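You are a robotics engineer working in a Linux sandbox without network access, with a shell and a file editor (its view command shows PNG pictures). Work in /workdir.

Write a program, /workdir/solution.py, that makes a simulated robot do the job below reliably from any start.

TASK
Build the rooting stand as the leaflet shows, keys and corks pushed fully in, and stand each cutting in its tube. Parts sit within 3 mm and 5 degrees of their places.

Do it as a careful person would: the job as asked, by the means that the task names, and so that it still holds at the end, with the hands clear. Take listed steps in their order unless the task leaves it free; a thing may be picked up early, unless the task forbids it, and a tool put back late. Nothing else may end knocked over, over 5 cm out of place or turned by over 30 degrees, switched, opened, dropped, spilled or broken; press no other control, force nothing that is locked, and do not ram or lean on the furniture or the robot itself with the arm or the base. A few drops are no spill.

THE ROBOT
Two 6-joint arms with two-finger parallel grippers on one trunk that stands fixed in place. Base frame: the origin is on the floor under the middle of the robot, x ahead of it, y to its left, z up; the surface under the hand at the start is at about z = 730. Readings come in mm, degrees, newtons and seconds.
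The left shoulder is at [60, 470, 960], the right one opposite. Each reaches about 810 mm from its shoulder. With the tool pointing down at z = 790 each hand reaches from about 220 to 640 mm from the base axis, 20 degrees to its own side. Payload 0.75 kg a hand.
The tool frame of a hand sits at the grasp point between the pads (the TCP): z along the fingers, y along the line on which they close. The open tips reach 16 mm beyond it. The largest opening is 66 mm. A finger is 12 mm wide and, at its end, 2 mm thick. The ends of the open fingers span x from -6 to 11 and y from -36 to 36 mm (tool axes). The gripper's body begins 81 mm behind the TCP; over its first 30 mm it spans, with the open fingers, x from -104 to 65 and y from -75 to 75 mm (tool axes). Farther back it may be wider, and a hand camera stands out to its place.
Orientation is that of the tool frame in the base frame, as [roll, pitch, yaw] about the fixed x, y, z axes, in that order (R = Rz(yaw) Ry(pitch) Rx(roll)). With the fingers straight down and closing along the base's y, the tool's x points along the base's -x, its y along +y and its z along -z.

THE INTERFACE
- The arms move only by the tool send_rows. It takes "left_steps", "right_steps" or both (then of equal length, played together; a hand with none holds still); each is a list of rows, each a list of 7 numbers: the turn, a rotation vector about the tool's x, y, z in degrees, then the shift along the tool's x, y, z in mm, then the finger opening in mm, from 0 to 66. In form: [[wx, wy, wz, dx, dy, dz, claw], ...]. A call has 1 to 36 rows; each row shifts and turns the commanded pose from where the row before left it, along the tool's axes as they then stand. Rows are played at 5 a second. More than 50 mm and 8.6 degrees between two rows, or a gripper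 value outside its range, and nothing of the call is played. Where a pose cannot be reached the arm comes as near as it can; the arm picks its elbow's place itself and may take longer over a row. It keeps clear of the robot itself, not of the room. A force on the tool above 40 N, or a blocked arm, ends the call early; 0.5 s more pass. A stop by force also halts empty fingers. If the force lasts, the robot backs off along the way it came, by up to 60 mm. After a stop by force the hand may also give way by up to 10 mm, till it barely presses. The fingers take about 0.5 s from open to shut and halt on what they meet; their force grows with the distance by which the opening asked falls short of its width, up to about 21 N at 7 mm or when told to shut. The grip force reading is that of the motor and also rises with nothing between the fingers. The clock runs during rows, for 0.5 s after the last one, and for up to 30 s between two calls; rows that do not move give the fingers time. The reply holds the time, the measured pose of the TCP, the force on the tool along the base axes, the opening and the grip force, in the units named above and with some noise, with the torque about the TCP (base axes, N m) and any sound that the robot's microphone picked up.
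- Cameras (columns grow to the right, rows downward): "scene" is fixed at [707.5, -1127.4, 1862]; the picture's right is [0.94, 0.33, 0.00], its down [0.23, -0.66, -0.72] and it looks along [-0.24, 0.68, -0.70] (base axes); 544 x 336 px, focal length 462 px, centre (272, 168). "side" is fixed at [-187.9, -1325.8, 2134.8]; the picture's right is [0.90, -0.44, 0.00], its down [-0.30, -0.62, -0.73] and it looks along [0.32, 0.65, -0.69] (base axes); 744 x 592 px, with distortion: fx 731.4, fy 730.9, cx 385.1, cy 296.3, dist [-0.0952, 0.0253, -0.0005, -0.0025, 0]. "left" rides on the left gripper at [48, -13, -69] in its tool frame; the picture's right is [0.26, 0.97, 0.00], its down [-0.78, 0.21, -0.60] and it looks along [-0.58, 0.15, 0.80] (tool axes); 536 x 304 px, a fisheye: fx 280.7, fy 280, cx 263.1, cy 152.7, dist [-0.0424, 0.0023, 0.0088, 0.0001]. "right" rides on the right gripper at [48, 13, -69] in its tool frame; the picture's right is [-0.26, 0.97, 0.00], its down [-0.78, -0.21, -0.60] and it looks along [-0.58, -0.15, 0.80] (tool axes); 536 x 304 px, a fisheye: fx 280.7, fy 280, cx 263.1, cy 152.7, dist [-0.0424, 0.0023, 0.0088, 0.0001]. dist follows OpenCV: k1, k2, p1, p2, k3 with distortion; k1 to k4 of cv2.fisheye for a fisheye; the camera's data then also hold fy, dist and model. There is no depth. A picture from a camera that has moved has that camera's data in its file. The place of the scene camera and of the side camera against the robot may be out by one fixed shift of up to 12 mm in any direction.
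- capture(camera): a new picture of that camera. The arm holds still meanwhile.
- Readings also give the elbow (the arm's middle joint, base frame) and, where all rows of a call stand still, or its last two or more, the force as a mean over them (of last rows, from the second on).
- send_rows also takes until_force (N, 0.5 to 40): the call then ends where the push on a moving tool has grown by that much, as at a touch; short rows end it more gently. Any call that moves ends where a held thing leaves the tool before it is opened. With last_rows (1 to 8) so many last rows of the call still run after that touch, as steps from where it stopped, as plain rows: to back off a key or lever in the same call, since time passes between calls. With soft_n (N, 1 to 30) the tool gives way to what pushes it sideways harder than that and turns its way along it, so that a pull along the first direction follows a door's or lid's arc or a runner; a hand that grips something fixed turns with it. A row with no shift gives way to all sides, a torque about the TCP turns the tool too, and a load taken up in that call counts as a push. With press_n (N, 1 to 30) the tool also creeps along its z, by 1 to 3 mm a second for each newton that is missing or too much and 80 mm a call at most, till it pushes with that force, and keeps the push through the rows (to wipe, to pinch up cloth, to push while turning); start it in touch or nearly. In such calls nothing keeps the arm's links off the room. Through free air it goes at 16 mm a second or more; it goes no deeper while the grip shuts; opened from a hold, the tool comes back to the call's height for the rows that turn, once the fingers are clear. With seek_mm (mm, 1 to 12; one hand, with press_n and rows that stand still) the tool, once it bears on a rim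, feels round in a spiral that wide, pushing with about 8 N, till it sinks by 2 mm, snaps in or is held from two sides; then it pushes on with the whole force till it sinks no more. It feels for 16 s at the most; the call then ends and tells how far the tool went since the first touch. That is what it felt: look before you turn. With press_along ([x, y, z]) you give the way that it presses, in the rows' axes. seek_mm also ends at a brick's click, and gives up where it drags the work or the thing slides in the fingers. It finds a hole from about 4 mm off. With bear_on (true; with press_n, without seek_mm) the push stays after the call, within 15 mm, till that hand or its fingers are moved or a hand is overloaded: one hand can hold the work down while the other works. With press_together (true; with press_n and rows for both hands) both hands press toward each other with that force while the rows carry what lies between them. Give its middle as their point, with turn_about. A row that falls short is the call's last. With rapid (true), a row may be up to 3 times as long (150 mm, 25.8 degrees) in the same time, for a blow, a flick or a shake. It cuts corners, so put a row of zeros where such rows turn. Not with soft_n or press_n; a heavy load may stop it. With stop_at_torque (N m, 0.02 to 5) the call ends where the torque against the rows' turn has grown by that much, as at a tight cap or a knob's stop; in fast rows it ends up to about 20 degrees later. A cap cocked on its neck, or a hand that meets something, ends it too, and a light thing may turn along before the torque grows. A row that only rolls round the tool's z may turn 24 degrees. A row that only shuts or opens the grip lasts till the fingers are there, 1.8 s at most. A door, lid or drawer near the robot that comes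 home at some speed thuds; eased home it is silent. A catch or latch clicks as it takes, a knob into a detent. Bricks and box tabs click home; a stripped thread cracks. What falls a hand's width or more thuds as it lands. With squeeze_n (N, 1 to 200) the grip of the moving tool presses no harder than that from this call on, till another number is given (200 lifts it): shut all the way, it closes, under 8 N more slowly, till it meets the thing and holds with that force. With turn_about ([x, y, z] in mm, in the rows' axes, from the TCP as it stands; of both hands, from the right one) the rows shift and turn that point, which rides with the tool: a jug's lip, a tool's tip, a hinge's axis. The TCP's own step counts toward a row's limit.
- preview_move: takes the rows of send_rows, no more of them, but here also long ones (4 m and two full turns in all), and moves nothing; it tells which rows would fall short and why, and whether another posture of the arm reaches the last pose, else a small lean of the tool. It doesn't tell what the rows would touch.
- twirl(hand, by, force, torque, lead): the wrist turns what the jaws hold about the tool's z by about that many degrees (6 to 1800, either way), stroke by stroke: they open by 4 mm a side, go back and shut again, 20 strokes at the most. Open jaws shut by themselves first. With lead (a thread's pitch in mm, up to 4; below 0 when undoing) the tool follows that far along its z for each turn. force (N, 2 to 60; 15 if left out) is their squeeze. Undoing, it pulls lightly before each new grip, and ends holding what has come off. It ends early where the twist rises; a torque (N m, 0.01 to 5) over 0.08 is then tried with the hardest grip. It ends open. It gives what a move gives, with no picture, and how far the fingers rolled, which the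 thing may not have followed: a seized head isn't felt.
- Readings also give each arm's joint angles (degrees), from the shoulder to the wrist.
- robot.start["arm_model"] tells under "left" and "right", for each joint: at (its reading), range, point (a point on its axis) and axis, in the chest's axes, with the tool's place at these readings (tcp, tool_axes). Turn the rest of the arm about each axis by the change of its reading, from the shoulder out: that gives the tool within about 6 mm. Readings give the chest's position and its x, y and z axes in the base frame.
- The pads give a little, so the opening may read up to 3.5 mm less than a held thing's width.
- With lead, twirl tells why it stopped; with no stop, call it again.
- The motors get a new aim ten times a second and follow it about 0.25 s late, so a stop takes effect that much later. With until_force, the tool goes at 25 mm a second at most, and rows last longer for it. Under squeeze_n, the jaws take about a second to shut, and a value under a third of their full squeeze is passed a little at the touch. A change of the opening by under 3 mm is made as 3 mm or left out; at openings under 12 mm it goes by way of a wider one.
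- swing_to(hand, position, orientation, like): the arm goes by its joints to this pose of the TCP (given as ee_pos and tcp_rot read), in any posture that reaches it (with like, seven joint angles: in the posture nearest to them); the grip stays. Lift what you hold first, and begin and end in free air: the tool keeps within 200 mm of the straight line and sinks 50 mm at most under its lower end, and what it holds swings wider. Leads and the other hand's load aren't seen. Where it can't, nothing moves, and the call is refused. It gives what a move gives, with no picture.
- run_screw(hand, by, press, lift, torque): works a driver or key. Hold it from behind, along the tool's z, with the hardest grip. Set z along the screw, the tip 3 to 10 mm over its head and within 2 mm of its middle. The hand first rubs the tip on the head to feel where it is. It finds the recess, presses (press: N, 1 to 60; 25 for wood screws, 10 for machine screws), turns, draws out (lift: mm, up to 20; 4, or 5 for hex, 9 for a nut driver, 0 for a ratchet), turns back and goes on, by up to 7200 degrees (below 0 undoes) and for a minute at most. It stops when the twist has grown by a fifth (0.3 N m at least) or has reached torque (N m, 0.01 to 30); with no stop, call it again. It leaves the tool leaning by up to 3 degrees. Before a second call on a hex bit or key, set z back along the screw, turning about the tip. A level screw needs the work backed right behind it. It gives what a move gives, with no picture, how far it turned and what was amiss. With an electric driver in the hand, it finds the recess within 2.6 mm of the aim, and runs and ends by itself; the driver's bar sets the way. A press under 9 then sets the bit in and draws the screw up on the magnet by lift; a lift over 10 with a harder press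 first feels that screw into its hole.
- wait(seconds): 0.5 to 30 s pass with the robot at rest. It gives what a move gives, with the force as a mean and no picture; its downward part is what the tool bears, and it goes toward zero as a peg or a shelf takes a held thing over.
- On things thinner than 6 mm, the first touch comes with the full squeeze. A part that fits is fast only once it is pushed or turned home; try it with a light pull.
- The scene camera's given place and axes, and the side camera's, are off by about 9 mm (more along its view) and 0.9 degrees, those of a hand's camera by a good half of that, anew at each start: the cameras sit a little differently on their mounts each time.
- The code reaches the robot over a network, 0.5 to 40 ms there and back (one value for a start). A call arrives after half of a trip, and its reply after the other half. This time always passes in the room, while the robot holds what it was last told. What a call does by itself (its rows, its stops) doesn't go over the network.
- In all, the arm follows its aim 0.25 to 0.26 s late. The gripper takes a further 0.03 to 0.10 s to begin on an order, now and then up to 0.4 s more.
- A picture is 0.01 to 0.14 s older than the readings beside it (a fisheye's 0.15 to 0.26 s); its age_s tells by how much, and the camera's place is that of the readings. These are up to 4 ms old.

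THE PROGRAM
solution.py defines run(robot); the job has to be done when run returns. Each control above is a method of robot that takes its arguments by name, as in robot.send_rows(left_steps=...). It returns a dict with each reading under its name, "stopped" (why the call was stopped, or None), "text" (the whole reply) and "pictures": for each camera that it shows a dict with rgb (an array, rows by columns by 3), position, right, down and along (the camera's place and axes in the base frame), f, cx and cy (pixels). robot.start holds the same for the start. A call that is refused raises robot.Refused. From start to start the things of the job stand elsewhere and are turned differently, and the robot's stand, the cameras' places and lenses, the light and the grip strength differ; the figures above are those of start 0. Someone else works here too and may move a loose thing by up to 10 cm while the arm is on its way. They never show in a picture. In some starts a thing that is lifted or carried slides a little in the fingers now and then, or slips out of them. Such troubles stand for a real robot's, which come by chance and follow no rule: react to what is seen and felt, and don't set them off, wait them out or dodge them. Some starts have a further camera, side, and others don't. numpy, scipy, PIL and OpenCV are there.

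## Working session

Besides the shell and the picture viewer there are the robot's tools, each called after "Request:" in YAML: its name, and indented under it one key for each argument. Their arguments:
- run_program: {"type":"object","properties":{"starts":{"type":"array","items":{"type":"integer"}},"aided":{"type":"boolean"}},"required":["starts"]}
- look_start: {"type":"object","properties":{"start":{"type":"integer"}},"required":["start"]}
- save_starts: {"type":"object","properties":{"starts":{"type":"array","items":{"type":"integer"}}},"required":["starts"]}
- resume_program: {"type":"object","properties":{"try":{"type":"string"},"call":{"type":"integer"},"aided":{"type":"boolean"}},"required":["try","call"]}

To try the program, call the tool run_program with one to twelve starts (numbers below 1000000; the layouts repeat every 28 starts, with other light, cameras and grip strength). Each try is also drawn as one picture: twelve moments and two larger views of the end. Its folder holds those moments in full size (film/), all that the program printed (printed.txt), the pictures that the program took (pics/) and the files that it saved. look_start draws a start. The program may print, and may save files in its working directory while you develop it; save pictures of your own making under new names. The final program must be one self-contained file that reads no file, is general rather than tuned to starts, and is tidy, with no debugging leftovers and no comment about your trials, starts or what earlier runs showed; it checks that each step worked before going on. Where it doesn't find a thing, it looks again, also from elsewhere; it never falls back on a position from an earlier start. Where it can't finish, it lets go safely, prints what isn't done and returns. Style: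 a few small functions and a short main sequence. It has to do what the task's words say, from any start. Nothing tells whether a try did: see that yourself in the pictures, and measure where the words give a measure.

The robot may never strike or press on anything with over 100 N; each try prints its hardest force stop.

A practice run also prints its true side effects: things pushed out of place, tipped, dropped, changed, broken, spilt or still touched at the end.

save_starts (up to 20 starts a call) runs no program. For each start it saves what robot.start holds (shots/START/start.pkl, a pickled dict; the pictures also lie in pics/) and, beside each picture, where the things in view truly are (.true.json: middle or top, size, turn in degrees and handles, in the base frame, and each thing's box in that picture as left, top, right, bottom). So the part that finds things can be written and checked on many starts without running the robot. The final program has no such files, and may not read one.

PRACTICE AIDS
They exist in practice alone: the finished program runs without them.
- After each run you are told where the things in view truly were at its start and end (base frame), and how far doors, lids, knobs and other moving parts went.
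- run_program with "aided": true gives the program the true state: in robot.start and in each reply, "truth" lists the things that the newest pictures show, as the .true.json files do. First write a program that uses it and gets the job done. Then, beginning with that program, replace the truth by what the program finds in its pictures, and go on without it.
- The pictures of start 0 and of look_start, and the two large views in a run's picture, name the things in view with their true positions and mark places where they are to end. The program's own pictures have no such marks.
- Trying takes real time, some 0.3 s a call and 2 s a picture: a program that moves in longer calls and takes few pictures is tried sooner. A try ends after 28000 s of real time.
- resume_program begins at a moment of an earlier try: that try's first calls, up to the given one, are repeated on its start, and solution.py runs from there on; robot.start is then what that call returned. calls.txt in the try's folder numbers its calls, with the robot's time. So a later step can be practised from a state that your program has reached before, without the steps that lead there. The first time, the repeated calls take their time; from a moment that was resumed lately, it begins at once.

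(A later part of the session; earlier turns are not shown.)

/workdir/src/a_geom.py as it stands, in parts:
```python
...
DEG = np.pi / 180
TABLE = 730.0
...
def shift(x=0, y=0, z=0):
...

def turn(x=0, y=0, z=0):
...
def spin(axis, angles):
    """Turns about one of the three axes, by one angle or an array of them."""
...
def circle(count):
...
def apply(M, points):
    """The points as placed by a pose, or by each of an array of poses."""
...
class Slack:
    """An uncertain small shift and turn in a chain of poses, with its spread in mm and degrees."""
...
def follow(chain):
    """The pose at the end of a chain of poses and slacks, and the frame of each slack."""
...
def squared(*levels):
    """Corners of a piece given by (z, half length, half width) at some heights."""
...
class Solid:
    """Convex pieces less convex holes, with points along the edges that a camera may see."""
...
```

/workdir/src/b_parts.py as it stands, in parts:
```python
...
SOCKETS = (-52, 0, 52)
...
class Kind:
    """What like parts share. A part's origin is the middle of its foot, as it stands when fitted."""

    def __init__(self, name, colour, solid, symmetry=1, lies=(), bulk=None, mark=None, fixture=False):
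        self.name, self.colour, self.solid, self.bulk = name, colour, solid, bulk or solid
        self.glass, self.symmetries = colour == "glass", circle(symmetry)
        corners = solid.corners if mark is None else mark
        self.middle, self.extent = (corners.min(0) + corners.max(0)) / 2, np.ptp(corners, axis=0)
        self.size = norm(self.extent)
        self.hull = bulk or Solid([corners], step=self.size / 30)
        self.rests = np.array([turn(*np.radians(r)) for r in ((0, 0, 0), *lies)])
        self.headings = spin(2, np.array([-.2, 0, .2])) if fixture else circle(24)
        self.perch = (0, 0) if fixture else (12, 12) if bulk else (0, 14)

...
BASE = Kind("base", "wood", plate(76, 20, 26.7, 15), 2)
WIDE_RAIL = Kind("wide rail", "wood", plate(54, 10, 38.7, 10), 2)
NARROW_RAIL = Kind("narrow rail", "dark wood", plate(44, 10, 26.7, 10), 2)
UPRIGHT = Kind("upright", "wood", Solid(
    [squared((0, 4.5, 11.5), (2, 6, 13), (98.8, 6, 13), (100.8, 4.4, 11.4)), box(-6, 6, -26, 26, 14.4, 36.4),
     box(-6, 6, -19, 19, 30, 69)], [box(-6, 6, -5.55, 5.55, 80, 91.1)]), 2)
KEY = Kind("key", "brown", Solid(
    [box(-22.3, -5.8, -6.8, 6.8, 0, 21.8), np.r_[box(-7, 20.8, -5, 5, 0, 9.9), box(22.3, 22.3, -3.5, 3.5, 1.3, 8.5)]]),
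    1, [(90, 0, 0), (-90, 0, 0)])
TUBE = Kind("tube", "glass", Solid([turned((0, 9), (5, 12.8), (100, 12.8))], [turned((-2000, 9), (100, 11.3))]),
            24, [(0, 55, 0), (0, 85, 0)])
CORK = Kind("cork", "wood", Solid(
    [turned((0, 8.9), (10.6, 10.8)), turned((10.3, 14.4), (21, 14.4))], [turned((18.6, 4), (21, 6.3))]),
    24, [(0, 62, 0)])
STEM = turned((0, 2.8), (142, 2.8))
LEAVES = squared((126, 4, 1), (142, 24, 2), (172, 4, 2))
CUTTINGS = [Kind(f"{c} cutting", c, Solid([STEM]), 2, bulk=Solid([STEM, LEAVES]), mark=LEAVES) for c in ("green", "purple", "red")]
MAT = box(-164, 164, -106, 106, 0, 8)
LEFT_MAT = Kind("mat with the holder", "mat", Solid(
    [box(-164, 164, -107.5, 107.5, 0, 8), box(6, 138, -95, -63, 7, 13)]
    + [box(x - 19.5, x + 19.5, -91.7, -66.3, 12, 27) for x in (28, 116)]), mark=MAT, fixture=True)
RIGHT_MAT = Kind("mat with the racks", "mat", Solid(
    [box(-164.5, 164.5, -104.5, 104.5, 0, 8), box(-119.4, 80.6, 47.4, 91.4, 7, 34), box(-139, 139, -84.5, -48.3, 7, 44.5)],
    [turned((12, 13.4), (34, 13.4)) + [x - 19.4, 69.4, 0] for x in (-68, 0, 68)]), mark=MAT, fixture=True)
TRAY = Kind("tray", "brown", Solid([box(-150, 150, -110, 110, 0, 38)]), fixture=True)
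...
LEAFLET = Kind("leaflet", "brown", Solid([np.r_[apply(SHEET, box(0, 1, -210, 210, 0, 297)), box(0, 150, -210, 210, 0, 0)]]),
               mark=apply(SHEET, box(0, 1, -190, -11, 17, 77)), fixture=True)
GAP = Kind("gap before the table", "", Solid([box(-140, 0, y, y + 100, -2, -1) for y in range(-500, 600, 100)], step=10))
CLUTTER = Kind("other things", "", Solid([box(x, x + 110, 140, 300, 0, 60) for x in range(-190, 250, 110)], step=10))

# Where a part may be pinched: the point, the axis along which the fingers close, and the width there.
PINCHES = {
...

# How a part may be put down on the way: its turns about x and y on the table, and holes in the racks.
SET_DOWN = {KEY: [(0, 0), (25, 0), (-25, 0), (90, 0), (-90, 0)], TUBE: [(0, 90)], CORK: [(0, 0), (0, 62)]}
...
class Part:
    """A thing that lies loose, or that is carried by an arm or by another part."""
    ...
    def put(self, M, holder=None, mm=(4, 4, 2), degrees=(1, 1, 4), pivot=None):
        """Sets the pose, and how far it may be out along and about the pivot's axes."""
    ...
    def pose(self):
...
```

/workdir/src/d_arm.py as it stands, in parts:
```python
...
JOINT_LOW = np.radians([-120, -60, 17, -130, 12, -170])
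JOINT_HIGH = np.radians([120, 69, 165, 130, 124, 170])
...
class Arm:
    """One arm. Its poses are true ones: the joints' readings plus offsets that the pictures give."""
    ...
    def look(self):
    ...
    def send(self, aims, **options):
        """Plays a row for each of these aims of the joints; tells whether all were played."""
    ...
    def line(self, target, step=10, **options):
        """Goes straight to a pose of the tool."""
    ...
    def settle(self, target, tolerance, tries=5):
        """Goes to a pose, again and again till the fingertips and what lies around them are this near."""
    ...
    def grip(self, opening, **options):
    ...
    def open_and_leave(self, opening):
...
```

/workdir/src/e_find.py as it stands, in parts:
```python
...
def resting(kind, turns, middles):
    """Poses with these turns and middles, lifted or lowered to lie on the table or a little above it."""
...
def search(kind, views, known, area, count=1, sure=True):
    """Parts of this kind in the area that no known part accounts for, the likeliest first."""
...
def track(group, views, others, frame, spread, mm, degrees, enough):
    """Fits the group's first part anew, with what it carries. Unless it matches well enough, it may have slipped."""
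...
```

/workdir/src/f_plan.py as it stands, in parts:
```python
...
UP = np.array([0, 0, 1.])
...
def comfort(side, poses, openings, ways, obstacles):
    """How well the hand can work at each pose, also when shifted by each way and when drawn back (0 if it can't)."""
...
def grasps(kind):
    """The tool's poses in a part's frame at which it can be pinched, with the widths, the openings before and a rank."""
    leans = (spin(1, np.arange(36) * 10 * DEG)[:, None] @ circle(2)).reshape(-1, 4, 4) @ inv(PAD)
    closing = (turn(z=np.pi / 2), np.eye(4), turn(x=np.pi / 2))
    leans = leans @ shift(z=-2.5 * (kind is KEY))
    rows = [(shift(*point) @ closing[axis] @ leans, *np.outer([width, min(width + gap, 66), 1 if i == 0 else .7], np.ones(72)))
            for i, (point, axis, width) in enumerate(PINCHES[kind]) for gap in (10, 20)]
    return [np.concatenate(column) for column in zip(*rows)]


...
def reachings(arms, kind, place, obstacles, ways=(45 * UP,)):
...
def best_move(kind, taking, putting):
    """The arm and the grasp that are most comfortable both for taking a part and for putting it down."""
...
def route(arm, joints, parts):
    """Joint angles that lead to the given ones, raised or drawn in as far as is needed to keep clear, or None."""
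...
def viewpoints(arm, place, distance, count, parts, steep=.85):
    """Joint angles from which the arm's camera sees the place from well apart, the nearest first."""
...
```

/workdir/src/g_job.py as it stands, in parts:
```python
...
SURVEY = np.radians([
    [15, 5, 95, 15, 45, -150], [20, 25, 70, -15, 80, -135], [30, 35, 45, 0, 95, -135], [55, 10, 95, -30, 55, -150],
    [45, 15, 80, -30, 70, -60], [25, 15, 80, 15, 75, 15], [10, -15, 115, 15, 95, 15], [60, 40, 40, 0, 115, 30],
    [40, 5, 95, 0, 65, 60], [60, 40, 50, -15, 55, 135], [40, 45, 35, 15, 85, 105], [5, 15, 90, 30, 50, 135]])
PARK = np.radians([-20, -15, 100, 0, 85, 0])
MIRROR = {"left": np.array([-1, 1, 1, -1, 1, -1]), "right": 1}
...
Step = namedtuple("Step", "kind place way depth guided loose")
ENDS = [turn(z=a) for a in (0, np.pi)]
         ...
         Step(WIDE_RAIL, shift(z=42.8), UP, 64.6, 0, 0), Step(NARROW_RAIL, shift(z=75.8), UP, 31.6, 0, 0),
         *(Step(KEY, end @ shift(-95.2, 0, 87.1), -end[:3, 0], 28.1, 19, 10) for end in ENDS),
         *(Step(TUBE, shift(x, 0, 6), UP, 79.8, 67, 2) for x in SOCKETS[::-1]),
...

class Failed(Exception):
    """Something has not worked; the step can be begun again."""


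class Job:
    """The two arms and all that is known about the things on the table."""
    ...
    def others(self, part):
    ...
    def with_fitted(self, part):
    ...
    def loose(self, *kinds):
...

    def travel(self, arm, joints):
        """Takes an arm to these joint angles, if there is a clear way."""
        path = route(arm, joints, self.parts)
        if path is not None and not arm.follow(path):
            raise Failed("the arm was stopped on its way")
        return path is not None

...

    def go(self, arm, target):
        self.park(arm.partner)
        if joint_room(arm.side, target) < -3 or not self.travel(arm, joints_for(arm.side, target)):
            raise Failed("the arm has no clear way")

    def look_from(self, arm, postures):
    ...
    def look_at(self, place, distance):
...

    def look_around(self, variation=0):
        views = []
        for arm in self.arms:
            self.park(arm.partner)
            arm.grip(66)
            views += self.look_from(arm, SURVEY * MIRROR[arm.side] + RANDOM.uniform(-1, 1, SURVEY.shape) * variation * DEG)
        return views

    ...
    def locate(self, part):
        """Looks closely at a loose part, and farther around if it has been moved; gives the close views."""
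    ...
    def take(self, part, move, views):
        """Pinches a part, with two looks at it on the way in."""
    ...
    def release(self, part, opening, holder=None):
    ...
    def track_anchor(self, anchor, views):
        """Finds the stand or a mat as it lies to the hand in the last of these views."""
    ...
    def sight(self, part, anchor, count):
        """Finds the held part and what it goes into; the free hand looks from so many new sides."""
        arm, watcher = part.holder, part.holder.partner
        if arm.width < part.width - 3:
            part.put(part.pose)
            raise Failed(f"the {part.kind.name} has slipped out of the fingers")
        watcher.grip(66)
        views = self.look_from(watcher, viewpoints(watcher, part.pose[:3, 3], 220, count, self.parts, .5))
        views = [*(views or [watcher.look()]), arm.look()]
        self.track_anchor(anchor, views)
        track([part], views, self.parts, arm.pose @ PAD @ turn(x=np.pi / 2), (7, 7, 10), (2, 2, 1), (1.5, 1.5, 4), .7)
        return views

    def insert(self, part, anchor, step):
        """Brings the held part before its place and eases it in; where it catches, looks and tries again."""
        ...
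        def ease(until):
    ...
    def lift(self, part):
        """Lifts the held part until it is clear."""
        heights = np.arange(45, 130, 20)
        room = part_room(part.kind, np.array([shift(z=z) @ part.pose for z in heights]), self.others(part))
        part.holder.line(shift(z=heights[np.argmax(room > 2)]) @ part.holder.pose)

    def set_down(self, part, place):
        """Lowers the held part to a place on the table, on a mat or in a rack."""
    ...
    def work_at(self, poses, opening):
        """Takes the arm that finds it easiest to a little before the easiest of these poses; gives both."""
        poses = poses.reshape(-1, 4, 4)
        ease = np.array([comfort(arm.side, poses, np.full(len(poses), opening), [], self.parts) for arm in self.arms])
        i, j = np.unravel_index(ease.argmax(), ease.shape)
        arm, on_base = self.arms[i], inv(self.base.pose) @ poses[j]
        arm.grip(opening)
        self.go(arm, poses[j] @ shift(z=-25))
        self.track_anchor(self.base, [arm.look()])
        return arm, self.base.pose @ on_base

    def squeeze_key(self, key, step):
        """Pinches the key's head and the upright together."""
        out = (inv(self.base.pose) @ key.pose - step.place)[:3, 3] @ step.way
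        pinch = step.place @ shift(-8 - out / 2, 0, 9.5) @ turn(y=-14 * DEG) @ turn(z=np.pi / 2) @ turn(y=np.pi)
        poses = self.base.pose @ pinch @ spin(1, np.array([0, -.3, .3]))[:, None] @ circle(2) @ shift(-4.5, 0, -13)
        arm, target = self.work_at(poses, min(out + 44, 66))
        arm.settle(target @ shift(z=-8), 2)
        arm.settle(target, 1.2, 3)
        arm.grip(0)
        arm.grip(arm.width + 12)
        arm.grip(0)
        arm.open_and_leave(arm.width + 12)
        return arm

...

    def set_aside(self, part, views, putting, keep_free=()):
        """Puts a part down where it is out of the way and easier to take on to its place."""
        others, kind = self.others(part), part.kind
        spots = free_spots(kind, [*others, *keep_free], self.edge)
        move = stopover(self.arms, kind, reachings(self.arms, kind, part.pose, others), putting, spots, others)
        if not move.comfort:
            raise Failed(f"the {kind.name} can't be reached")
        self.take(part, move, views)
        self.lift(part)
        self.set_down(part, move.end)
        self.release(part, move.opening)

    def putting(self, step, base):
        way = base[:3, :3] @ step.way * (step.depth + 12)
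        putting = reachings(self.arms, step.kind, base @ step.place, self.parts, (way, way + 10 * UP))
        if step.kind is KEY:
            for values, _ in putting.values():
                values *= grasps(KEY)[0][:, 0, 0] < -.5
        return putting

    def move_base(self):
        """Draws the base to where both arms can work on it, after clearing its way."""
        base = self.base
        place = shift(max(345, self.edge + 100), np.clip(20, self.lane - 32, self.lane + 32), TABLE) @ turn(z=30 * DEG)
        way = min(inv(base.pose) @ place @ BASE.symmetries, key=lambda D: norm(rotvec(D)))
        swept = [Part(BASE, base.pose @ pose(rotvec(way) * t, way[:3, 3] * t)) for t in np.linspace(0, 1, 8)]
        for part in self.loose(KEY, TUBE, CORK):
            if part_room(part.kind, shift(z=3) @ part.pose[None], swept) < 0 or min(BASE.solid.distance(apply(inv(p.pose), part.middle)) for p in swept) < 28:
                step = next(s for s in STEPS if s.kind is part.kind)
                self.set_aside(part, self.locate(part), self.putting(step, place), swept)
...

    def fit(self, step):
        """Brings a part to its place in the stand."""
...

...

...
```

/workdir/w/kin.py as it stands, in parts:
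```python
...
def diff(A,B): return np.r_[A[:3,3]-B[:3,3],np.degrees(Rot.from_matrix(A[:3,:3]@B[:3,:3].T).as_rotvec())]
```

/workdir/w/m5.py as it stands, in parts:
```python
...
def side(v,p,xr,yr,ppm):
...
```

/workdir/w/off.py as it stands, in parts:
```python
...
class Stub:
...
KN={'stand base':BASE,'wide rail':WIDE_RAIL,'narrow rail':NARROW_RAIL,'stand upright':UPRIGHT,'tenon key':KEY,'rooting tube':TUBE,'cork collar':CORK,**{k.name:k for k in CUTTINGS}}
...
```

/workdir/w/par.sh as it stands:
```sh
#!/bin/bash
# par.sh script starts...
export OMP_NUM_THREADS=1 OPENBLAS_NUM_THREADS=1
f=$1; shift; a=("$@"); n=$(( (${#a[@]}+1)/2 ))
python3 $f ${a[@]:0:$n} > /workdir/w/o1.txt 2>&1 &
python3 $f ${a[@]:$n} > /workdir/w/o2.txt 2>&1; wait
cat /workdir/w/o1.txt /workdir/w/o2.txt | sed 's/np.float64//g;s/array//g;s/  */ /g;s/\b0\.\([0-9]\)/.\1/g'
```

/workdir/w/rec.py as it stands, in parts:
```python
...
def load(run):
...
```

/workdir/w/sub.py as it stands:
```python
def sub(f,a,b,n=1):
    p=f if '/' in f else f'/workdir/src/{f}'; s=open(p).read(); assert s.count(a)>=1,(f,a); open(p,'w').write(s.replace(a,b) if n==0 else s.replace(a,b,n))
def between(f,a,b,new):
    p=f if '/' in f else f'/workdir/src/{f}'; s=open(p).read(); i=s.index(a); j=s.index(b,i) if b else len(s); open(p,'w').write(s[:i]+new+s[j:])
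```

```bash
cd /workdir; cat w/off.py w/rec.py w/sm.py w/lg.sh; grep -h "checked" runs/014_start11/log.txt | cut -c1-200; grep -h "sight" runs/014_start11/log.txt | cut -c1-170 | tail -32
```

```text
# offline helpers
import sys,pickle,time,types,os,glob; sys.path.insert(0,'/workdir/w')
import rec,build
from mont import mont
exec(compile(build.source(),'solution_src','exec'))
np.set_printoptions(precision=2,suppress=True,linewidth=170)
class Stub:
    def __init__(s,start): s.start=start
    def capture(s,camera): return s.next
KN={'stand base':BASE,'wide rail':WIDE_RAIL,'narrow rail':NARROW_RAIL,'stand upright':UPRIGHT,'tenon key':KEY,'rooting tube':TUBE,'cork collar':CORK,**{k.name:k for k in CUTTINGS}}
def survey_run(s): return sorted(glob.glob(f'/workdir/runs/00[789]_start{s}'))[-1].split('/')[-1]
def load_views(run,n=None):
    L=rec.load(run); robot=Stub(rec.unpack(L[0][2])); arms={s:Arm(robot,s) for s in SHOULDERS}; views=[]; truth={}; arms['left'].partner,arms['right'].partner=arms['right'],arms['left']
    for name,kw,r in L[1:]:
        if name=='capture':
            robot.next=rec.unpack(r); views.append(arms[kw['camera']].look()); views[-1].truth=r.get('truth')
            for t in r.get('truth') or []: truth[(t['name'],tuple(t['centre']))]=t
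            if len(views)==n: break
        elif 'left_ee_pos' in r:
            for a in arms.values(): a.take(r)
    return arms,views,list(truth.values())
def truth_part(t):
    k=KN[t['name']]; c=k.middle if k not in CUTTINGS else (k.bulk.low+k.bulk.high)/2
    return Part(k,shift(*t['centre'])@turn(z=t['yaw']*DEG)@shift(*-c))
def draw(v,parts,scale=2,gamma=.7):
    im=cv2.resize((255*(np.clip(v.rgb[...,::-1],0,255)/255)**gamma).astype(np.uint8),None,fx=scale,fy=scale,interpolation=cv2.INTER_CUBIC)
    for p in parts:
        P,_=seen_edges(v,p,parts)
        for u in (v.project(apply(p.pose_in(v),P))+.5)*scale-.5: cv2.circle(im,(int(round(u[0])),int(round(u[1]))),1 if scale>2 else 0,(255,255,0),-1)
    return im
def crop(v,parts,c,r=45,scale=4):
    im=draw(v,parts,scale); u=(v.project(np.array(c,float))*scale).astype(int); im=cv2.copyMakeBorder(im,*[r*scale]*4,0)
    return im[max(u[1],0):max(u[1],0)+2*r*scale,max(u[0],0):max(u[0],0)+2*r*scale]
def ortho(v,M,xr,yr,ppm=5,gamma=.7,tick=10):
    x,y=np.meshgrid(np.arange(*xr,1/ppm),np.arange(yr[1],yr[0],-1/ppm)); uv=v.project(apply(M,np.stack([x,y,0*x],-1).reshape(-1,3))).reshape(*x.shape,2).astype(np.float32)
    im=cv2.remap((255*(v.rgb[...,::-1]/255)**gamma).astype(np.uint8),uv[...,0],uv[...,1],cv2.INTER_CUBIC)
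    for t in range(int(np.ceil(xr[0]/tick))*tick,int(xr[1]),tick):
        X=int((t-xr[0])*ppm); cv2.line(im,(X,0),(X,8),(255,255,0)); cv2.putText(im,str(t),(X-8,18),0,.3,(255,255,0))
    for t in range(int(np.ceil(yr[0]/tick))*tick,int(yr[1]),tick):
        Y=int((yr[1]-t)*ppm); cv2.line(im,(0,Y),(8,Y),(255,255,0)); cv2.putText(im,str(t),(10,Y+3),0,.3,(255,255,0))
    return im
def calvec(a): return np.r_[[s.x.sum()/DEG for s in a.offsets],a.mount[1].x[:3],a.mount[1].x[3:]/DEG]
def calibrated(s):
    arms,views,truth=load_views(survey_run(s)); c=pickle.load(open(f'/workdir/w/cal_{s}.pkl','rb'))
    for h,a in arms.items():
        for x,y in zip((*a.offsets,a.mount[1]),c['cal'][h]): x.x=y
        learn_colours(a,[v for v in views if v.arm is a])
    for v,x in zip(views,c['hs']): v.hand_slack.x=x; v.update(); v.mask_fingers()
    K={k.name:k for k in(*KN.values(),LEFT_MAT,RIGHT_MAT,LEAFLET,TRAY)}; parts=[Part(K[n],M) for n,M in c['parts']]
    b=[p for p in parts if p.kind is BASE][0]; d=b.middle-[t for t in truth if t['name']=='stand base'][0]['centre']
    for t in truth: t['centre']=list(t['centre']+d)
    return arms,views,truth,parts
import pickle,time,cv2,numpy as np
def pack(r):
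    r=dict(r); r['pictures']={k:dict(p,rgb=cv2.imencode('.png',p['rgb'])[1]) for k,p in (r.get('pictures') or {}).items()}; return r
def unpack(r):
    r=dict(r); r['pictures']={k:dict(p,rgb=cv2.imdecode(p['rgb'],1)) for k,p in r['pictures'].items()}; return r
class Rec:
    def __init__(s,robot): s.robot=robot; s.start=robot.start; s.Refused=robot.Refused; s.f=open('rec.pkl','wb'); s.n=0; s.last=robot.start; s.truth={}; s.log('start',{},robot.start)
    def log(s,name,kw,r): pickle.dump((name,kw,pack(r)),s.f); s.f.flush()
    def __getattr__(s,name):
        def call(**kw):
            r=getattr(s.robot,name)(**kw); s.n+=1; s.log(name,kw,r); s.last=r; return r
        return call
def load(run):
    out=[]
    with open(f'/workdir/runs/{run}/rec.pkl','rb') as f:
        while True:
            try: out.append(pickle.load(f))
            except EOFError: return out
# sm.py run : per-stage summary
import sys,glob,re
for d in sorted(glob.glob(f'/workdir/runs/{sys.argv[1]}*')):
    out=''; 
    for l in open(d+'/log.txt'):
        m=re.match(r'\[(\d+)\] +(\S+)(.*)',l)
        if not m:
            if 'Error' in l or 'Failed:' in l: out+=' !'+l.strip()[:70]
            continue
        n,w,r=m.groups()
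        if w=='====': out+=f" |{r.split()[1]}@{n} "
        elif w in('took','sight','aside','located','pushed','checked'): out+={'took':'T','sight':'s','aside':'A','located':'L','pushed':'P','checked':'c'}[w]
        elif w=='FAIL': out+=f'!{r.strip()[:45]}!'
        elif 'STOP' in r: out+='#'
    print(d.split('_start')[1],out,f'end@{n}')
#!/bin/bash
# lg.sh run [from-pattern] : compact log
f=$(ls -d /workdir/runs/$1* | sort | head -1)/log.txt
sed -n "/${2:-.}/,/${3:-NEVER}/p" $f | sed 's/  */ /g;s/\[ /[/g;s/ \]/]/g;s/\b0\.\([0-9]\)/.\1/g;s/\. / /g;s/\.\]/]/g'
[128] checked 1.2 [95.1 -0.6  7.6] z[-0.1  0. ] h-0.2 m0.69 base 0.75 TRUE ight[95. -0. 57.]t0 
[168] checked 1.1 [-94.5  -0.5   7.5] z[-0.4  0.1] h-1.5 m0.70 base 0.75 TRUE ight[-95.   0.  57.]t0 
[211] checked 1.0 [-0.4 -1.  42.8] z[0.1 0.1] h-0.1 m0.79 base 0.78 TRUE rail[-0. -1. 47.]t0 
[253] checked 1.1 [-0.6 -0.8 76.4] z[0.  0.1] h-0.0 m0.78 base 0.77 TRUE rail[-0. -1. 81.]t0 
[295] checked 15.6 [-110.5   -0.7   86.8] z[-1.5 -0.6] h-0.4 m0.74 base 0.75 TRUE  key[-111.   -0.   97.]t3 
[312] checked 1.8 [-96.7   0.   86.4] z[-0.7  0.1] h0.4 m0.77 base 0.77 TRUE  key[-97.   0.  97.]t0 
[352] checked 14.5 [109.4  -0.9  87. ] z[ 1.4 -0.3] h178.8 m0.78 base 0.74 TRUE  key[110.  -1.  97.]t3 
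[372] checked 1.6 [96.7 -0.7 86.8] z[-0.4 -0.9] h180.0 m0.75 base 0.74 TRUE  key[98. -1. 97.]t0 
[422] checked 0.9 [51.6 -1.   6.2] z[0.2 0.2] h0.5 m0.82 base 0.76 TRUE tube[51. -1. 56.]t0 
[480] checked 0.3 [0.  0.8 5.8] z[-0.2 -0.7] h-0.2 m0.80 base 0.74 TRUE tube[ 0.  0. 56.]t0 
[531] checked 0.4 [-52.4  -0.1   6.2] z[0.  0.1] h0.2 m0.79 base 0.73 TRUE tube[-52.   1.  56.]t0 
[598] checked 3.8 [52.4 -0.6 97.8] z[0.2 0.6] h45.2 m0.64 base 0.71 TRUE llar[ 53.   0. 108.]t0 
[615] checked 2.4 [52.3 -0.3 96.4] z[-0.5 -1. ] h0.0 m0.61 base 0.71 TRUE llar[ 53.   0. 107.]t0 
[669] checked 4.1 [ 0.3  0.4 98.1] z[ 1.7 -0.9] h-29.7 m0.63 base 0.70 TRUE llar[  2.   1. 108.]t1 
[686] checked 2.6 [ 0.6 -0.3 96.6] z[-1.7 -1.3] h-0.3 m0.56 base 0.73 TRUE llar[  1.  -0. 107.]t0 
[729] checked 3.9 [-52.8   0.1  97.9] z[ 2.4 -0.7] h-0.1 m0.63 base 0.67 TRUE llar[-51.   0. 108.]t0 
[741] checked 2.5 [-52.4  -0.6  96.5] z[0.4 1.7] h0.0 m0.63 base 0.73 TRUE llar[-51.   1. 107.]t0 
[798] checked 1.0 [52.8 -0.2  8.4] z[-0.4 -0.2] h60.0 m0.71 base 0.70 TRUE ting[51. -1. 97.]t0 
[849] checked 3.7 [-3.8 -1.4  6. ] z[2.2 0.3] h59.7 m0.75 base 0.73 TRUE ting[51. -1. 97.]t0 ting[ 1. -0. 98.]t4 
[947] checked 4.2 [-53.7  -1.9   5.6] z[1.1 1.6] h59.9 m0.68 base 0.71 TRUE ting[ 0.  1. 98.]t4 ting[-52.   1.  96.]t3 
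[163] sight [-95.2  -0.5   7.5] z[ 0.6 -0.1] h-179.6 m0.69 hand [-16.2  -0.1  62.8] base (381,17,-0)t0h30 0.79 TRUE ight[-94.  -0.  57.]t0 
[190] sight [  2.4  -2.9 116.5] z[0.3 0.6] h179.5 m0.79 hand [ 4.9  0.3 16.4] base (381,16,-0)t0h30 0.79 TRUE rail[  3.  -3. 121.]t1 
[206] sight [-0.5 -0.8 42.8] z[-0.  0.] h-180.0 m0.80 hand [ 5.   0.3 16.1] base (381,15,0)t0h30 0.77 TRUE rail[-0. -1. 47.]t0 
[232] sight [ -5.5  -0.1 119.7] z[-0.   0.6] h179.6 m0.78 hand [ 3.9  0.2 14.5] base (381,15,-0)t0h30 0.81 TRUE rail[ -6.  -0. 124.]t0 
[248] sight [-1.  -1.  76.6] z[ 0.1 -0.1] h180.0 m0.74 hand [ 3.5  0.3 15. ] base (382,15,-1)t0h30 0.78 TRUE rail[-1. -2. 81.]t0 
[278] sight [-137.1    0.3   91. ] z[ 0.6 -0.4] h0.2 m0.74 hand [-10.4   0.3  25.5] base (382,17,-1)t0h30 0.78 TRUE  key[-137.    1.  101.]t0 
[287] sight [-115.5   -0.9   86.4] z[-0.  -0.4] h-0.0 m0.73 hand [-10.5   0.4  25.8] base (381,17,-0)t0h30 0.78 TRUE  key[-116.   -0.   97.]t1 
[335] sight [133.9  -2.4  87.5] z[-0.1  0.6] h-179.7 m0.76 hand [-15.    0.   19.5] base (381,16,-0)t0h30 0.79 TRUE  key[134.  -2.  98.]t0 
[345] sight [111.4  -1.3  86.9] z[0.5 0.3] h-179.5 m0.75 hand [-15.3   0.3  19.4] base (381,16,-0)t0h30 0.78 TRUE  key[111.  -2.  98.]t1 
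[398] sight [ 49.6   8.  100. ] z[ 0. -1.] h-134.9 m0.76 hand [-24.    0.1  89.9] base (383,15,-0)t1h30 0.75 TRUE tube[ 51.   8. 148.]t1 
[409] sight [53.   0.6 69.1] z[-0.4 -0.2] h-135.3 m0.76 hand [-23.9   0.3  90.9] base (383,15,-1)t1h30 0.75 TRUE tube[ 54.   1. 118.]t1 
[448] sight [-5.7 -1.9 97.5] z[1.1 1.2] h-134.7 m0.70 hand [-14.2   0.5  95.1] base (382,15,-0)t0h30 0.74 TRUE tube[ -5.  -1. 147.]t1 
[458] sight [ 1.4  0.3 72.8] z[-0.2 -0.6] h-134.8 m0.74 hand [-14.2   0.5  93.6] base (382,15,-0)t0h30 0.71 TRUE tube[  1.   0. 121.]t0 
[506] sight [-60.5   0.8  94.2] z[ 0.5 -0.2] h-0.2 m0.72 hand [-31.3   0.4  92.1] base (382,16,0)t0h30 0.72 TRUE tube[-59.   2. 143.]t1 
[515] sight [-51.7   0.9  69.6] z[ 0.1 -0.1] h0.0 m0.74 hand [-32.    0.3  93.2] base (382,16,-0)t0h30 0.68 TRUE tube[-51.   2. 119.]t0 
[553] sight [ 50.6  -0.3 120.4] z[1.5 1. ] h44.9 m0.58 hand [-1.3  0.5 21. ] base (383,15,-1)t1h30 0.73 TRUE llar[ 52.   1. 130.]t0 
[563] sight [ 52.9   2.9 106.9] z[1.5 1.4] h45.2 m0.59 hand [-2.4 -0.1 21.2] base (383,15,-1)t0h30 0.71 TRUE llar[ 55.   3. 117.]t2 
[578] sight [ 54.6   1.1 107.2] z[-0.2  1. ] h44.9 m0.60 hand [-2.5  0.2 21. ] base (382,15,-1)t0h30 0.73 TRUE llar[ 56.   1. 117.]t4 
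[588] sight [52.3 -0.3 98.5] z[0.8 1.1] h45.0 m0.60 hand [-2.7  0.2 20.3] base (383,15,-1)t0h30 0.76 TRUE llar[ 54.  -0. 108.]t5 
[653] sight [ -3.   -0.6 122.4] z[ 7.3 -3.9] h-30.2 m0.61 hand [-7.4  0.5 12.5] base (381,15,-0)t1h30 0.71 TRUE llar[ -1.  -0. 131.]t5 
[660] sight [ 0.8  1.5 99. ] z[ 2.9 -1.1] h-29.9 m0.50 hand [-8.3  0.8 12.5] base (381,15,-1)t1h30 0.69 TRUE llar[  2.   2. 108.]t5 
[711] sight [-55.6   0.9 121.7] z[5.5 0.6] h-0.3 m0.57 hand [ 0.1  0.3 20.9] base (382,15,-1)t0h30 0.71 TRUE llar[-53.   0. 131.]t2 
[720] sight [-51.4   2.3  99.1] z[1.5 0.3] h-0.1 m0.61 hand [-0.7  0.1 21.1] base (383,16,-0)t0h30 0.69 TRUE llar[-48.   2. 109.]t4 
[765] sight [ 48.3   6.8 121.7] z[ 0.2 -1.1] h61.0 m0.78 hand [-52.6   2.6 107.8] base (383,16,-0)t1h30 0.73 TRUE ting[ 49.   6. 206.]t1 
[778] sight [ 55.8   0.3 100.9] z[-0.7 -0.2] h59.7 m0.75 hand [-51.2   4.1 108.5] base (383,16,-0)t0h30 0.73 TRUE ting[ 53.   0. 185.]t1 
[825] sight [ -4.8   2.2 123.2] z[2.4 1.6] h-118.9 m0.74 hand [-39.4   1.2 119.3] base (383,16,-1)t0h30 0.73 TRUE ting[  0.   7. 219.]t3 
[834] sight [ -1.2   1.3 100.1] z[ 0.4 -0. ] h-119.7 m0.71 hand [-39.7   0.8 119.5] base (383,16,-1)t1h30 0.72 TRUE ting[  1.   3. 196.]t0 
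[877] sight [-62.4   3.8 116.2] z[ 2.9 -1.1] h61.0 m0.63 hand [ 27.    1.1 127.3] base (383,16,-1)t0h30 0.71 TRUE ting[-60.   6. 206.]t6 
[887] sight [-50.4   0.5 115.9] z[ 0.3 -0.6] h60.3 m0.63 hand [ 26.7   2.  124. ] base (383,17,-0)t0h30 0.71 TRUE ting[-52.   4. 203.]t3 
[902] sight [-50.5   0.2 116. ] z[ 0.1 -0.2] h59.7 m0.59 hand [ 27.1   2.4 124.1] base (383,16,-1)t1h30 0.71 TRUE ting[-53.   4. 203.]t3 
[913] sight [-50.8   9.1 122.3] z[ 0.7 -1.3] h60.1 m0.53 hand [ 18.3   6.1 119.5] base (383,17,-1)t1h30 0.71 TRUE ting[-54.   5. 203.]t2 
[931] sight [-56.5  -4.7 100.6] z[2.1 0.8] h59.9 m0.66 hand [ 21.4   7.2 110.7] base (383,16,-0)t1h30 0.66 TRUE ting[-57.  -5. 174.]t2 
```

```bash
cd /workdir; cp -r src w/src_016; cat > w/ed1.py <<'EOF'
exec(open('/workdir/w/sub.py').read())
# parts
sub('b_parts.py','lies=(), bulk=None, mark=None, fixture=False):','lies=(), bulk=None, hull=None, mark=None, fixture=False):')
sub('b_parts.py','self.hull = bulk or Solid','self.hull = hull or Solid')
between('b_parts.py','CUTTINGS = [','MAT = box','''CROWN = squared((127, 4, 3), (140, 25, 5), (158, 27, 5), (175, 10, 4))
CUTTINGS = [Kind(f"{c} cutting", c, Solid([STEM]), 2, (), Solid([STEM, CROWN]), Solid([STEM, LEAVES]), LEAVES)
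            for c in ("green", "purple", "red")]
''')
between('b_parts.py','# Where a part may be pinched','# How a part may be put down','''# Where a part may be pinched: the point, the degrees from its y at which the fingers close, and the width there.
PINCHES = {
    BASE: [((x, 25.7, 17), 0, 24.6) for x in SOCKETS] + [((26, 0, 17), 90, 25.2)],
    UPRIGHT: [((0, 0, 58), 0, 38), ((0, 0, 58), 90, 12)],
    WIDE_RAIL: [((0, 0, 7), 0, 54)],
    NARROW_RAIL: [((0, 0, 7), 0, 44)],
    KEY: [((-14, 0, 14), 0, 13.6), ((-14, 0, 17), 90, 16.5)],
    TUBE: [((0, 0, z), 0, 25.6) for z in (89, 55, 15)],
    CORK: [((0, 0, 16.5), 0, 28.6)],
    **{kind: [((0, 0, 104), angle, 5.6) for angle in (90, 70, 110, 50, 130)] for kind in CUTTINGS}}

''')
between('f_plan.py','    closing = (turn(z=np.pi / 2)','    return [np.concatenate(column)','''    leans = leans @ shift(z=-2.5 * (kind is KEY))
    rows = [(shift(*point) @ turn(z=angle * DEG) @ leans, *np.outer([width, min(width + gap, 66), .7 if i else 1], np.ones(72)))
            for i, (point, angle, width) in enumerate(PINCHES[kind]) for gap in (10, 20)]
''')
g='g_job.py'
between(g,'         *(Step(KEY, end','\n\nclass Failed','''         *(Step(KEY, end @ shift(-95.2, 0, 87.1), -end[:3, 0], 28.1, 19, 13) for end in ENDS),
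         *(Step(TUBE, shift(x, 0, 6), UP, 79.8, 67, 2) for x in SOCKETS[::-1]),
         *(Step(CORK, shift(x, 0, 96), UP, 10, 3, 1.5) for x in SOCKETS[::-1]),
         *(Step(kind, shift(x, 0, 8.5) @ turn(z=60 * DEG), UP, 108.5, 92, 15) for kind, x in zip(CUTTINGS, SOCKETS[::-1]))]
# The keys sit loosely and may creep out, so they are gone over again after the corks and at the end.
STEPS = STEPS[:12] + STEPS[4:6] + STEPS[12:] + STEPS[4:6]
''')
between(g,'    def travel(self','    def go(self','''    def held(self):
        return [p for p in self.parts if p.holder in self.arms]

    def feel_hold(self):
        """Makes sure that nothing has left the fingers; what has is taken to lie below them."""
        for part in self.held():
            if part.holder.width < part.width / 2:
                part.put(resting(part.kind, part.pose[None], part.middle)[0])
                raise Failed(f"the {part.kind.name} has slipped out of the fingers")

    def travel(self, arm, joints):
        """Takes an arm to these joint angles, if there is a clear way."""
        path = route(arm, joints, self.parts)
        arrived = path is not None and arm.follow(path)
        self.feel_hold()
        if path is not None and not arrived:
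            raise Failed("the arm was stopped on its way")
        return arrived

    def park(self, arm):
        """Takes an arm out of the way, if need be after the other one or after raising the hand."""
        def home(which):
            joints = PARK * MIRROR[which.side]
            return abs(which.joints - joints).max() < 5 * DEG or self.travel(which, joints)

        if not (home(arm) or home(arm.partner) and home(arm) or arm.line(shift(z=60) @ arm.pose) and home(arm)):
            raise Failed("the arm has no clear way back")

''')
sub(g,'''    def look_around(self''','''    def watch(self, arm, place, count):
        """Pictures of a place by the other hand, from so many new sides, and then by this one."""
        watcher = arm.partner
        watcher.grip(66)
        views = self.look_from(watcher, viewpoints(watcher, place, 220, count, self.parts, .5))
        return [*(views or [watcher.look()]), arm.look()]

    def look_around(self''')
between(g,'        arm, watcher = part.holder, part.holder.partner','        self.track_anchor(anchor, views)','''        self.feel_hold()
        arm = part.holder
        views = self.watch(arm, part.pose[:3, 3], count)
''')
sub(g,'''        part.holder.line(shift(z=heights[np.argmax(room > 2)]) @ part.holder.pose)
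''','''        part.holder.line(shift(z=heights[np.argmax(room > 2)]) @ part.holder.pose)
        self.feel_hold()
''')
sub(g,'''        i, j = np.unravel_index''','''        if not ease.any():
            raise Failed("there is no room for the hand")
        i, j = np.unravel_index''')
between(g,'    def squeeze_key(self','    def set_aside','''    def squeeze_key(self, step, out):
        """Pinches the key's head and the upright together, above the key's shank."""
        pinch = self.base.pose @ step.place @ shift(-8 - max(out - 15, 0), 0, 11.5) @ turn(z=np.pi / 2)
        leans = np.array([shift(z=5 * abs(np.sin(a))) @ turn(y=np.pi + a) for a in np.radians(range(-60, 61, 20))])
        arm, target = self.work_at(pinch @ leans[:, None] @ circle(2) @ shift(-4.5, 0, -13), min(2 * out + 40, 66))
        arm.settle(target @ shift(z=-10), 2)
        arm.settle(target, 1.2, 3)
        for _ in range(2):
            arm.grip(0)
            arm.grip(arm.width + 12)
        arm.open_and_leave(arm.opening)
        return arm

    def press_cork(self, step, out):
        """Presses the cork down with the fingertips on its rim."""
        leans = spin(1, np.pi + np.radians([0, -12, 12, -24, 24]))
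        top = self.base.pose @ step.place @ shift(z=23 + max(out, 0))
        arm, target = self.work_at(top @ circle(24)[:, None] @ leans @ shift(-4.5, 0, -13), 17)
        arm.settle(shift(z=2) @ target, 1.2)
        arm.line(shift(z=-4) @ target, touching=True)
        arm.send([arm.aim] * 10, press_n=27, press_along=(-UP @ arm.pose[:3, :3]).tolist())
        arm.line(shift(z=10) @ target)
        arm.line(arm.pose @ shift(z=-25))
        return arm

    def check(self, part, step, arm):
        """How far a part has yet to go into its place. Where it seems not to be there, it is looked at again."""
        expected = inv(self.base.pose) @ part.pose
        for beside in (arm, None):
            part.put(self.base.pose @ expected, self.base)
            views = self.watch(beside, part.middle, 1) if beside else self.look_at(part.middle, 190)
            self.track_anchor(self.base, views)
            frame = self.base.pose @ step.place @ turn(x=np.pi / 2)
            track([part], views, self.parts, frame, 1 + 9 * abs(step.way[[0, 2, 1]]), 2, 2, .68)
            part.put(part.pose, self.base, .5, .5)
            off = apply(inv(self.base.pose), part.middle) - apply(step.place, part.kind.middle)
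            aside = norm(np.cross(off, step.way))
            if part.match > .5 and off @ step.way < step.loose + 6 and aside < (12 if part.kind in CUTTINGS else 4):
                return off @ step.way
        part.put(part.pose)
        raise Failed(f"the {part.kind.name} isn't in its place")

    def seat(self, part, step, arm):
        """Makes sure that a part is in its place, and pushes a key or a cork fully in."""
        push = {KEY: self.squeeze_key, CORK: self.press_cork}.get(part.kind)
        for pushes in range(5):
            out = self.check(part, step, arm)
            if not push or out < .9 + .4 * pushes and (pushes or part.kind is KEY):
                return
            arm = push(step, out)
            part.put(self.base.pose @ step.place, self.base)
        raise Failed(f"the {part.kind.name} won't go fully in")

''')
between(g,'    def putting(self','    def move_base','''    def putting(self, step, base):
        """How comfortably each grasp lets a part go in the stand. A key is best watched from behind."""
        way = base[:3, :3] @ step.way * (step.depth + 12 - step.loose)
        place = base @ shift(*step.way * step.loose) @ step.place
        putting = reachings(self.arms, step.kind, place, self.parts, (way, way + 10 * UP))
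        if step.kind is KEY:
            for values, _ in putting.values():
                values[grasps(KEY)[0][:, 0, 0] > -.5] /= 2
        return putting

''')
between(g,'    def fit(self',None,'''    def fetch(self, step):
        """Picks up a part for this step, by way of other places if it lies awkwardly; gives it and the move."""
        kind, putting = step.kind, self.putting(step, self.base.pose)

        def direct(part):
            return best_move(kind, reachings(self.arms, kind, part.pose, self.others(part)), putting)

        if not self.loose(kind):
            self.parts += search(kind, self.look_around(5), self.parts, (self.edge, 780, -500, 480))
        if not self.loose(kind):
            raise Failed(f"no {kind.name} is to be found")
        part = max(self.loose(kind), key=lambda p: direct(p).comfort)
        for least in (.04, .02, .01, 0):
            views, move = self.locate(part), direct(part)
            if move.comfort > least:
                self.take(part, move, views)
                self.lift(part)
                return part, move
            self.set_aside(part, views, putting)
        raise Failed(f"the {kind.name} can't be taken so that it goes in")

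    def fit(self, step):
        """Brings a part to its place in the stand, unless one is there, and sees that it sits well."""
        middle, arm = apply(self.base.pose @ step.place, step.kind.middle), None
        part = next((p for p in self.with_fitted(self.base) if p.kind is step.kind and norm(p.middle - middle) < 25), None)
        if part is None:
            part, move = self.fetch(step)
            arm, place = move.arm, shift(*-step.way * step.loose) @ inv(self.base.pose) @ move.end
            self.insert(part, self.base, step._replace(place=place))
            self.release(part, move.opening, self.base)
            if step.kind is not KEY:
                part.put(self.base.pose @ place, self.base)
        self.seat(part, step, arm)

    def put_back(self):
        """Puts whatever a hand holds down where it was taken from."""
        for part in self.held():
            with suppress(Failed):
                self.lift(part)
                self.set_down(part, part.origin)
            if part.holder:
                self.release(part, min(part.width + 12, 66))

    def attempt(self, action, *arguments):
        """Does one step of the job, and begins it again where it fails."""
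        for tries_left in range(4, -1, -1):
            try:
                return action(*arguments)
            except Failed as trouble:
                print(f"Trouble: {trouble}.")
                self.put_back()
                if not tries_left:
                    raise


def run(robot):
    job, done = Job(robot), 0
    try:
        job.attempt(job.survey)
        job.attempt(job.move_base)
        for step in STEPS:
            job.attempt(job.fit, step)
            done += 1
        print("The stand is built, and each cutting stands in its tube.")
    except (Failed, robot.Refused):
        job.put_back()
        print("Not fitted or not checked:", ", ".join(step.kind.name for step in STEPS[done:]))
    for arm in job.arms:
        with suppress(Failed):
            job.park(arm)
''')
EOF
python3 w/ed1.py; grep -n "cpu" runs/014_start11/log.txt | cut -c1-60 | tr '\n' ' '; grep -h "grip 0" runs/014_start11/log.txt | cut -c1-40 | tr '\n' ' '
```

```text
1:[0] ==== stage 0 cpu 0 45:[50] ==== stage 1 cpu 40 72:[76] ==== stage 2 cpu 42 119:[128] ==== stage 3 cpu 46 157:[168] ==== stage 4 cpu 52 200:[211] ==== stage 5 cpu 56 242:[253] ==== stage 6 cpu 61 296:[312] ==== stage 7 cpu 68 353:[372] ==== stage 8 cpu 73 399:[422] ==== stage 9 cpu 85 451:[480] ==== stage 10 cpu 95 499:[531] ==== stage 11 cpu 104 573:[615] ==== stage 12 cpu 119 637:[686] ==== stage 13 cpu 136 687:[741] ==== stage 14 cpu 147 741:[798] ==== stage 15 cpu 153 789:[849] ==== stage 16 cpu 160 [65]   grip 0 23.7  [92]   grip 0 37.0  [145]   grip 0 37.0  [183]   grip 0 53.3  [225]   grip 0 42.9  [271]   grip 0 12.9  [304]   grip 0 29.2  [306]   grip 0 29.2  [327]   grip 0 12.9  [365]   grip 0 28.9  [367]   grip 0 29.2  [390]   grip 0 24.1  [441]   grip 0 24.1  [498]   grip 0 24.1  [546]   grip 0 27.4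  [645]   grip 0 27.8  [703]   grip 0 27.4  [758]   grip 0 5.2  [817]   grip 0 4.4  [869]   grip 0 5.5  
```

```bash
cd /workdir; cat > w/dry.py <<'EOF'
# dry run of the real Job on surveyed scenes (no vision, no sim)
exec(open('/workdir/w/off.py').read())
import resource
K={k.name:k for k in(*KN.values(),LEFT_MAT,RIGHT_MAT,LEAFLET,TRAY,GAP,CLUTTER)}
OUT=[]; VERB=os.environ.get('V')
def brief(M): return f"({M[0,3]:.0f},{M[1,3]:.0f},{M[2,3]-TABLE:.0f})t{np.arccos(np.clip(M[2,2],-1,1))/DEG:.0f}"
def say(s): OUT.append(s)
def _follow(a,path,touching=False,**k):
    path=np.array(path); bad=np.minimum(path-JOINT_LOW,JOINT_HIGH-path).min()/DEG
    if bad<-1.5: say(f'<lim{bad:.0f}j{np.minimum(path-JOINT_LOW,JOINT_HIGH-path).min(0).argmin()}>')
    step=abs(np.diff(np.r_[[a.joints],path],axis=0)).max()/DEG
    if step>25: say(f'<jump{step:.0f}>')
    a.reading=path[-1].copy(); return True
Arm.follow=_follow; Arm.send=lambda a,*x,**k: True
def _grip(a,o,**k): a.opening=o; a.width=o if o else getattr(a,'want',28)-1
Arm.grip=_grip
class V:
    def __init__(s): s.hand_slack=Slack()
Arm.look=lambda a: V()
adjust=lambda *a,**k: .8
def track(g,*a,**k): g[0].match=.8
def _loc(j,p):
    v=j.look_at(p.middle,130+p.kind.size/2)
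    if len(v)<3: say(f'<views{len(v)}>')
    return v
Job.locate=_loc
_take=Job.take
def take(j,p,m,v):
    m.arm.want=m.width; say(f"{m.arm.side[0]}{m.comfort*100:.0f}"+(brief(p.pose)+f'lean{np.arccos(-m.arm.pose[2,2])/DEG:.0f}' if VERB else '')); _take(j,p,m,v)
Job.take=take
_aside=Job.set_aside
def aside(j,p,*a): say('A['); _aside(j,p,*a); say(']'+(brief(p.pose) if VERB else ''))
Job.set_aside=aside
_tr=Job.travel
def travel(j,a,q):
    r=_tr(j,a,q)
    if not r: say('~')
    return r
Job.travel=travel
_wa=Job.work_at
def work_at(j,poses,o):
    a,t=_wa(j,poses,o); say(f'w{a.side[0]}{comfort(a.side,t[None],np.array([o]),[],j.parts)[0]*100:.0f}'); return a,t
Job.work_at=work_at
_f=Failed.__init__; Failed.__init__=lambda s,m: (_f(s,m),say(f'!{m}!'))[0]
def make(s):
    c=pickle.load(open(f'/workdir/w/cal_{s}.pkl','rb')); job=Job(Stub(pickle.load(open(f'/workdir/shots/{s}/start.pkl','rb'))))
    job.parts+=[Part(K[n],M) for n,M in c['parts']+c['small']]; g=lambda k:[p for p in job.parts if p.kind is k][0]
    job.base=g(BASE); job.edge=g(GAP).pose[0,3]; job.lane=(g(LEFT_MAT).middle[1]+g(RIGHT_MAT).middle[1])/2
    for a in job.arms: a.reading=SURVEY[-1]*MIRROR[a.side] if a.side=='right' else PARK*MIRROR[a.side]
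    return job
if __name__=='__main__':
  import builtins; _p=print; print=lambda *a: None
  for s in map(int,sys.argv[1:]):
    OUT.clear(); job=make(s); t=time.process_time()
    try:
        job.attempt(job.move_base)
        for i,step in enumerate(STEPS):
            if i in(0,2,4,6,9,12,14,17): say('|')
            if i>=17:
                try: job.squeeze_key(step,3)
                except Failed: pass
            job.attempt(job.fit,step)
        for a in job.arms: job.park(a)
    except Failed: say('GAVE UP')
    _p(s,' '.join(OUT),f'{time.process_time()-t:.0f}s',resource.getrusage(0).ru_maxrss//1024,flush=True)
EOF
time w/par.sh w/dry.py 1 5 6 18
```

```text
1 l5 | l98 l84 | l56 l58 | l97 wr89 l94 wl84 | r80 r90 r80 | r86 wl63 r96 wl64 r89 wl64 | | r23 A[ r7 ] r23 r23 | wr33 !there is no room for the hand! 79s 654
5 r3 | l78 l34 | l49 l51 | l85 wr89 l37 wl84 | r69 r82 r72 | r76 wl53 r86 wl55 r59 wr62 | | r19 r36 r23 | wr33 !there is no room for the hand! 80s 654
6 A[ l44 ] l6 | l100 l100 | l59 l65 | l100 wl89 A[ l0 ] A[ l0 ] A[ l0 ] A[ l0 ] !the key can't be taken so that it goes in! A[ l1 ] A[ l1 ] A[ l1 ] A[ l0 ] !the key can't be taken so that it goes in! A[ l0 ] A[ l1 ] A[ l0 ] A[ l1 ] !the key can't be taken so that it goes in! A[ l1 ] A[ l1 ] A[ l1 ] A[ l1 ] !the key can't be taken so that it goes in! A[ l1 ] A[ l1 ] A[ l1 ] l2 wl89 | l50 l23 A[ !the tube can't be reached! A[ !the tube can't be reached! A[ !the tube can't be reached! A[ !the tube can't be reached! A[ !the tube can't be reached! GAVE UP 314s 605
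18 l7 | l97 l77 | l63 l66 | l100 ~ wl89 l93 wl84 | r57 r59 <views1> A[ !the tube can't be reached! <views1> A[ !the tube can't be reached! <views1> A[ !the tube can't be reached! <views1> A[ !the tube can't be reached! <views1> A[ !the tube can't be reached! GAVE UP 192s 605
real	8m36.207s
user	10m0.521s
sys	1m9.882s
```

```bash
cd /workdir; cat w/q1.py; cat > w/prof.py <<'EOF'
src=open('/workdir/w/dry.py').read().split("if __name__")[0]; exec(src)
import cProfile,pstats
job=make(5); pr=cProfile.Profile(); pr.enable()
job.move_base()
for i in (0,4,6,9,14): job.fit(STEPS[i])
pr.disable(); pstats.Stats(pr).sort_stats('tottime').print_stats(12); print(OUT,resource.getrusage(0).ru_maxrss//1024)
EOF
OMP_NUM_THREADS=1 python3 w/prof.py | cut -c1-150 | tail -22
```

```text
exec(open('/workdir/w/p1.py').read().split("if __name__")[0])
def opt(side,p,obs,twist,zr,opening,minease=3):
    k=p.kind; n=20000; R=RANDOM
    lo=np.array([zr[0],-np.pi,-twist*DEG-1e-6,-np.pi]); hi=np.array([zr[1],np.pi,twist*DEG+1e-6,np.pi]); X=R.uniform(lo,hi,(n,4))
    for it,sd in enumerate((.1,.05,.02,.01,0)):
        G=spin(2,X[:,1])@spin(0,X[:,2])@spin(1,X[:,3])@inv(PAD); G[:,2,3]+=X[:,0]; P=p.pose@G
        e=joint_room(side,np.array([P,P@shift(z=-35),shift(z=45)@P])).min(0); ok=(e>0)&(P[:,2,2]<.1); sc=np.minimum(e-minease,0)*2-50.
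        if ok.any(): sc[ok]+=50+hand_room(P[ok],opening+14*abs(X[ok,2])*1.5,obs)
        o=np.argsort(-sc)[:30]
        if sd: X=np.clip(X[o].repeat(60,0)+R.normal(size=(1800,4))*sd*(hi-lo)/2,lo,hi)
    i=o[0]; T=P[i:i+1]; op=np.array([opening]); lim=min(obs,key=lambda q:hand_room(T,op,[q])[0]); 
    return f"[{sc[i]:.1f} s{X[i,0]:.0f} tw{X[i,2]/DEG:.0f} lean{np.arccos(-T[0,2,2])/DEG:.0f} az{np.arctan2(T[0,1,2],T[0,0,2])/DEG:.0f} roll{np.arcsin(T[0,2,1])/DEG:.0f} cam{T[0,2,0]:+.1f} elb{joints_for(side,T)[0,2]/DEG:.0f} {lim.kind.name[:6] if hand_room(T,op,[lim])[0]<hand_room(T,op,[])[0] else 'table'}]"
if __name__=='__main__':
  for s in map(int,sys.argv[1:]):
    parts=scene(s)
    for p in parts:
        if p.kind in CUTTINGS: p.put(shift(*p.pose[:3,3])@turn(z=-30*DEG))
    for p in parts:
        if p.kind in(TUBE,CORK) and p.pose[2,2]<.95 and p.middle[0]>600:
            obs=[q for q in parts if q.kind not in(BASE,TUBE) and not(q.kind is CORK and p.kind is CORK)]+[p]
            print(s,p.kind.name,p.middle.round(),*[opt('right',p,obs,tw,(8,92) if p.kind is TUBE else (14,17),p.kind.extent[0]+8) for tw in(0,20)],sep='\n   ' if 0 else ' ')
         2171094 function calls (2169660 primitive calls) in 21.826 seconds

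   Ordered by: internal time
   List reduced from 238 to 12 due to restriction <12>

   ncalls  tottime  percall  cumtime  percall filename:lineno(function)
    73408    6.982    0.000    6.982    0.000 {method 'reduce' of 'numpy.ufunc' objects}
     2588    5.699    0.002    6.984    0.003 solution_src:158(distance)
      825    3.170    0.004   19.334    0.023 solution_src:882(clearance)
    22677    2.229    0.000    2.248    0.000 solution_src:50(apply)
    50755    0.341    0.000    0.341    0.000 {Rodrigues}
      265    0.294    0.001    0.527    0.002 solution_src:510(joints_for)
    19459    0.265    0.000    0.551    0.000 solution_src:37(spin)
    50755    0.238    0.000    0.819    0.000 solution_src:21(pose)
    21654    0.217    0.000    0.800    0.000 solution_src:90(follow)
     2934    0.124    0.000    0.733    0.000 solution_src:502(tool_pose)


['r3', 'l78', 'l85', 'wr89', 'r76', 'r76', 'wl53', 'r19'] 644
```

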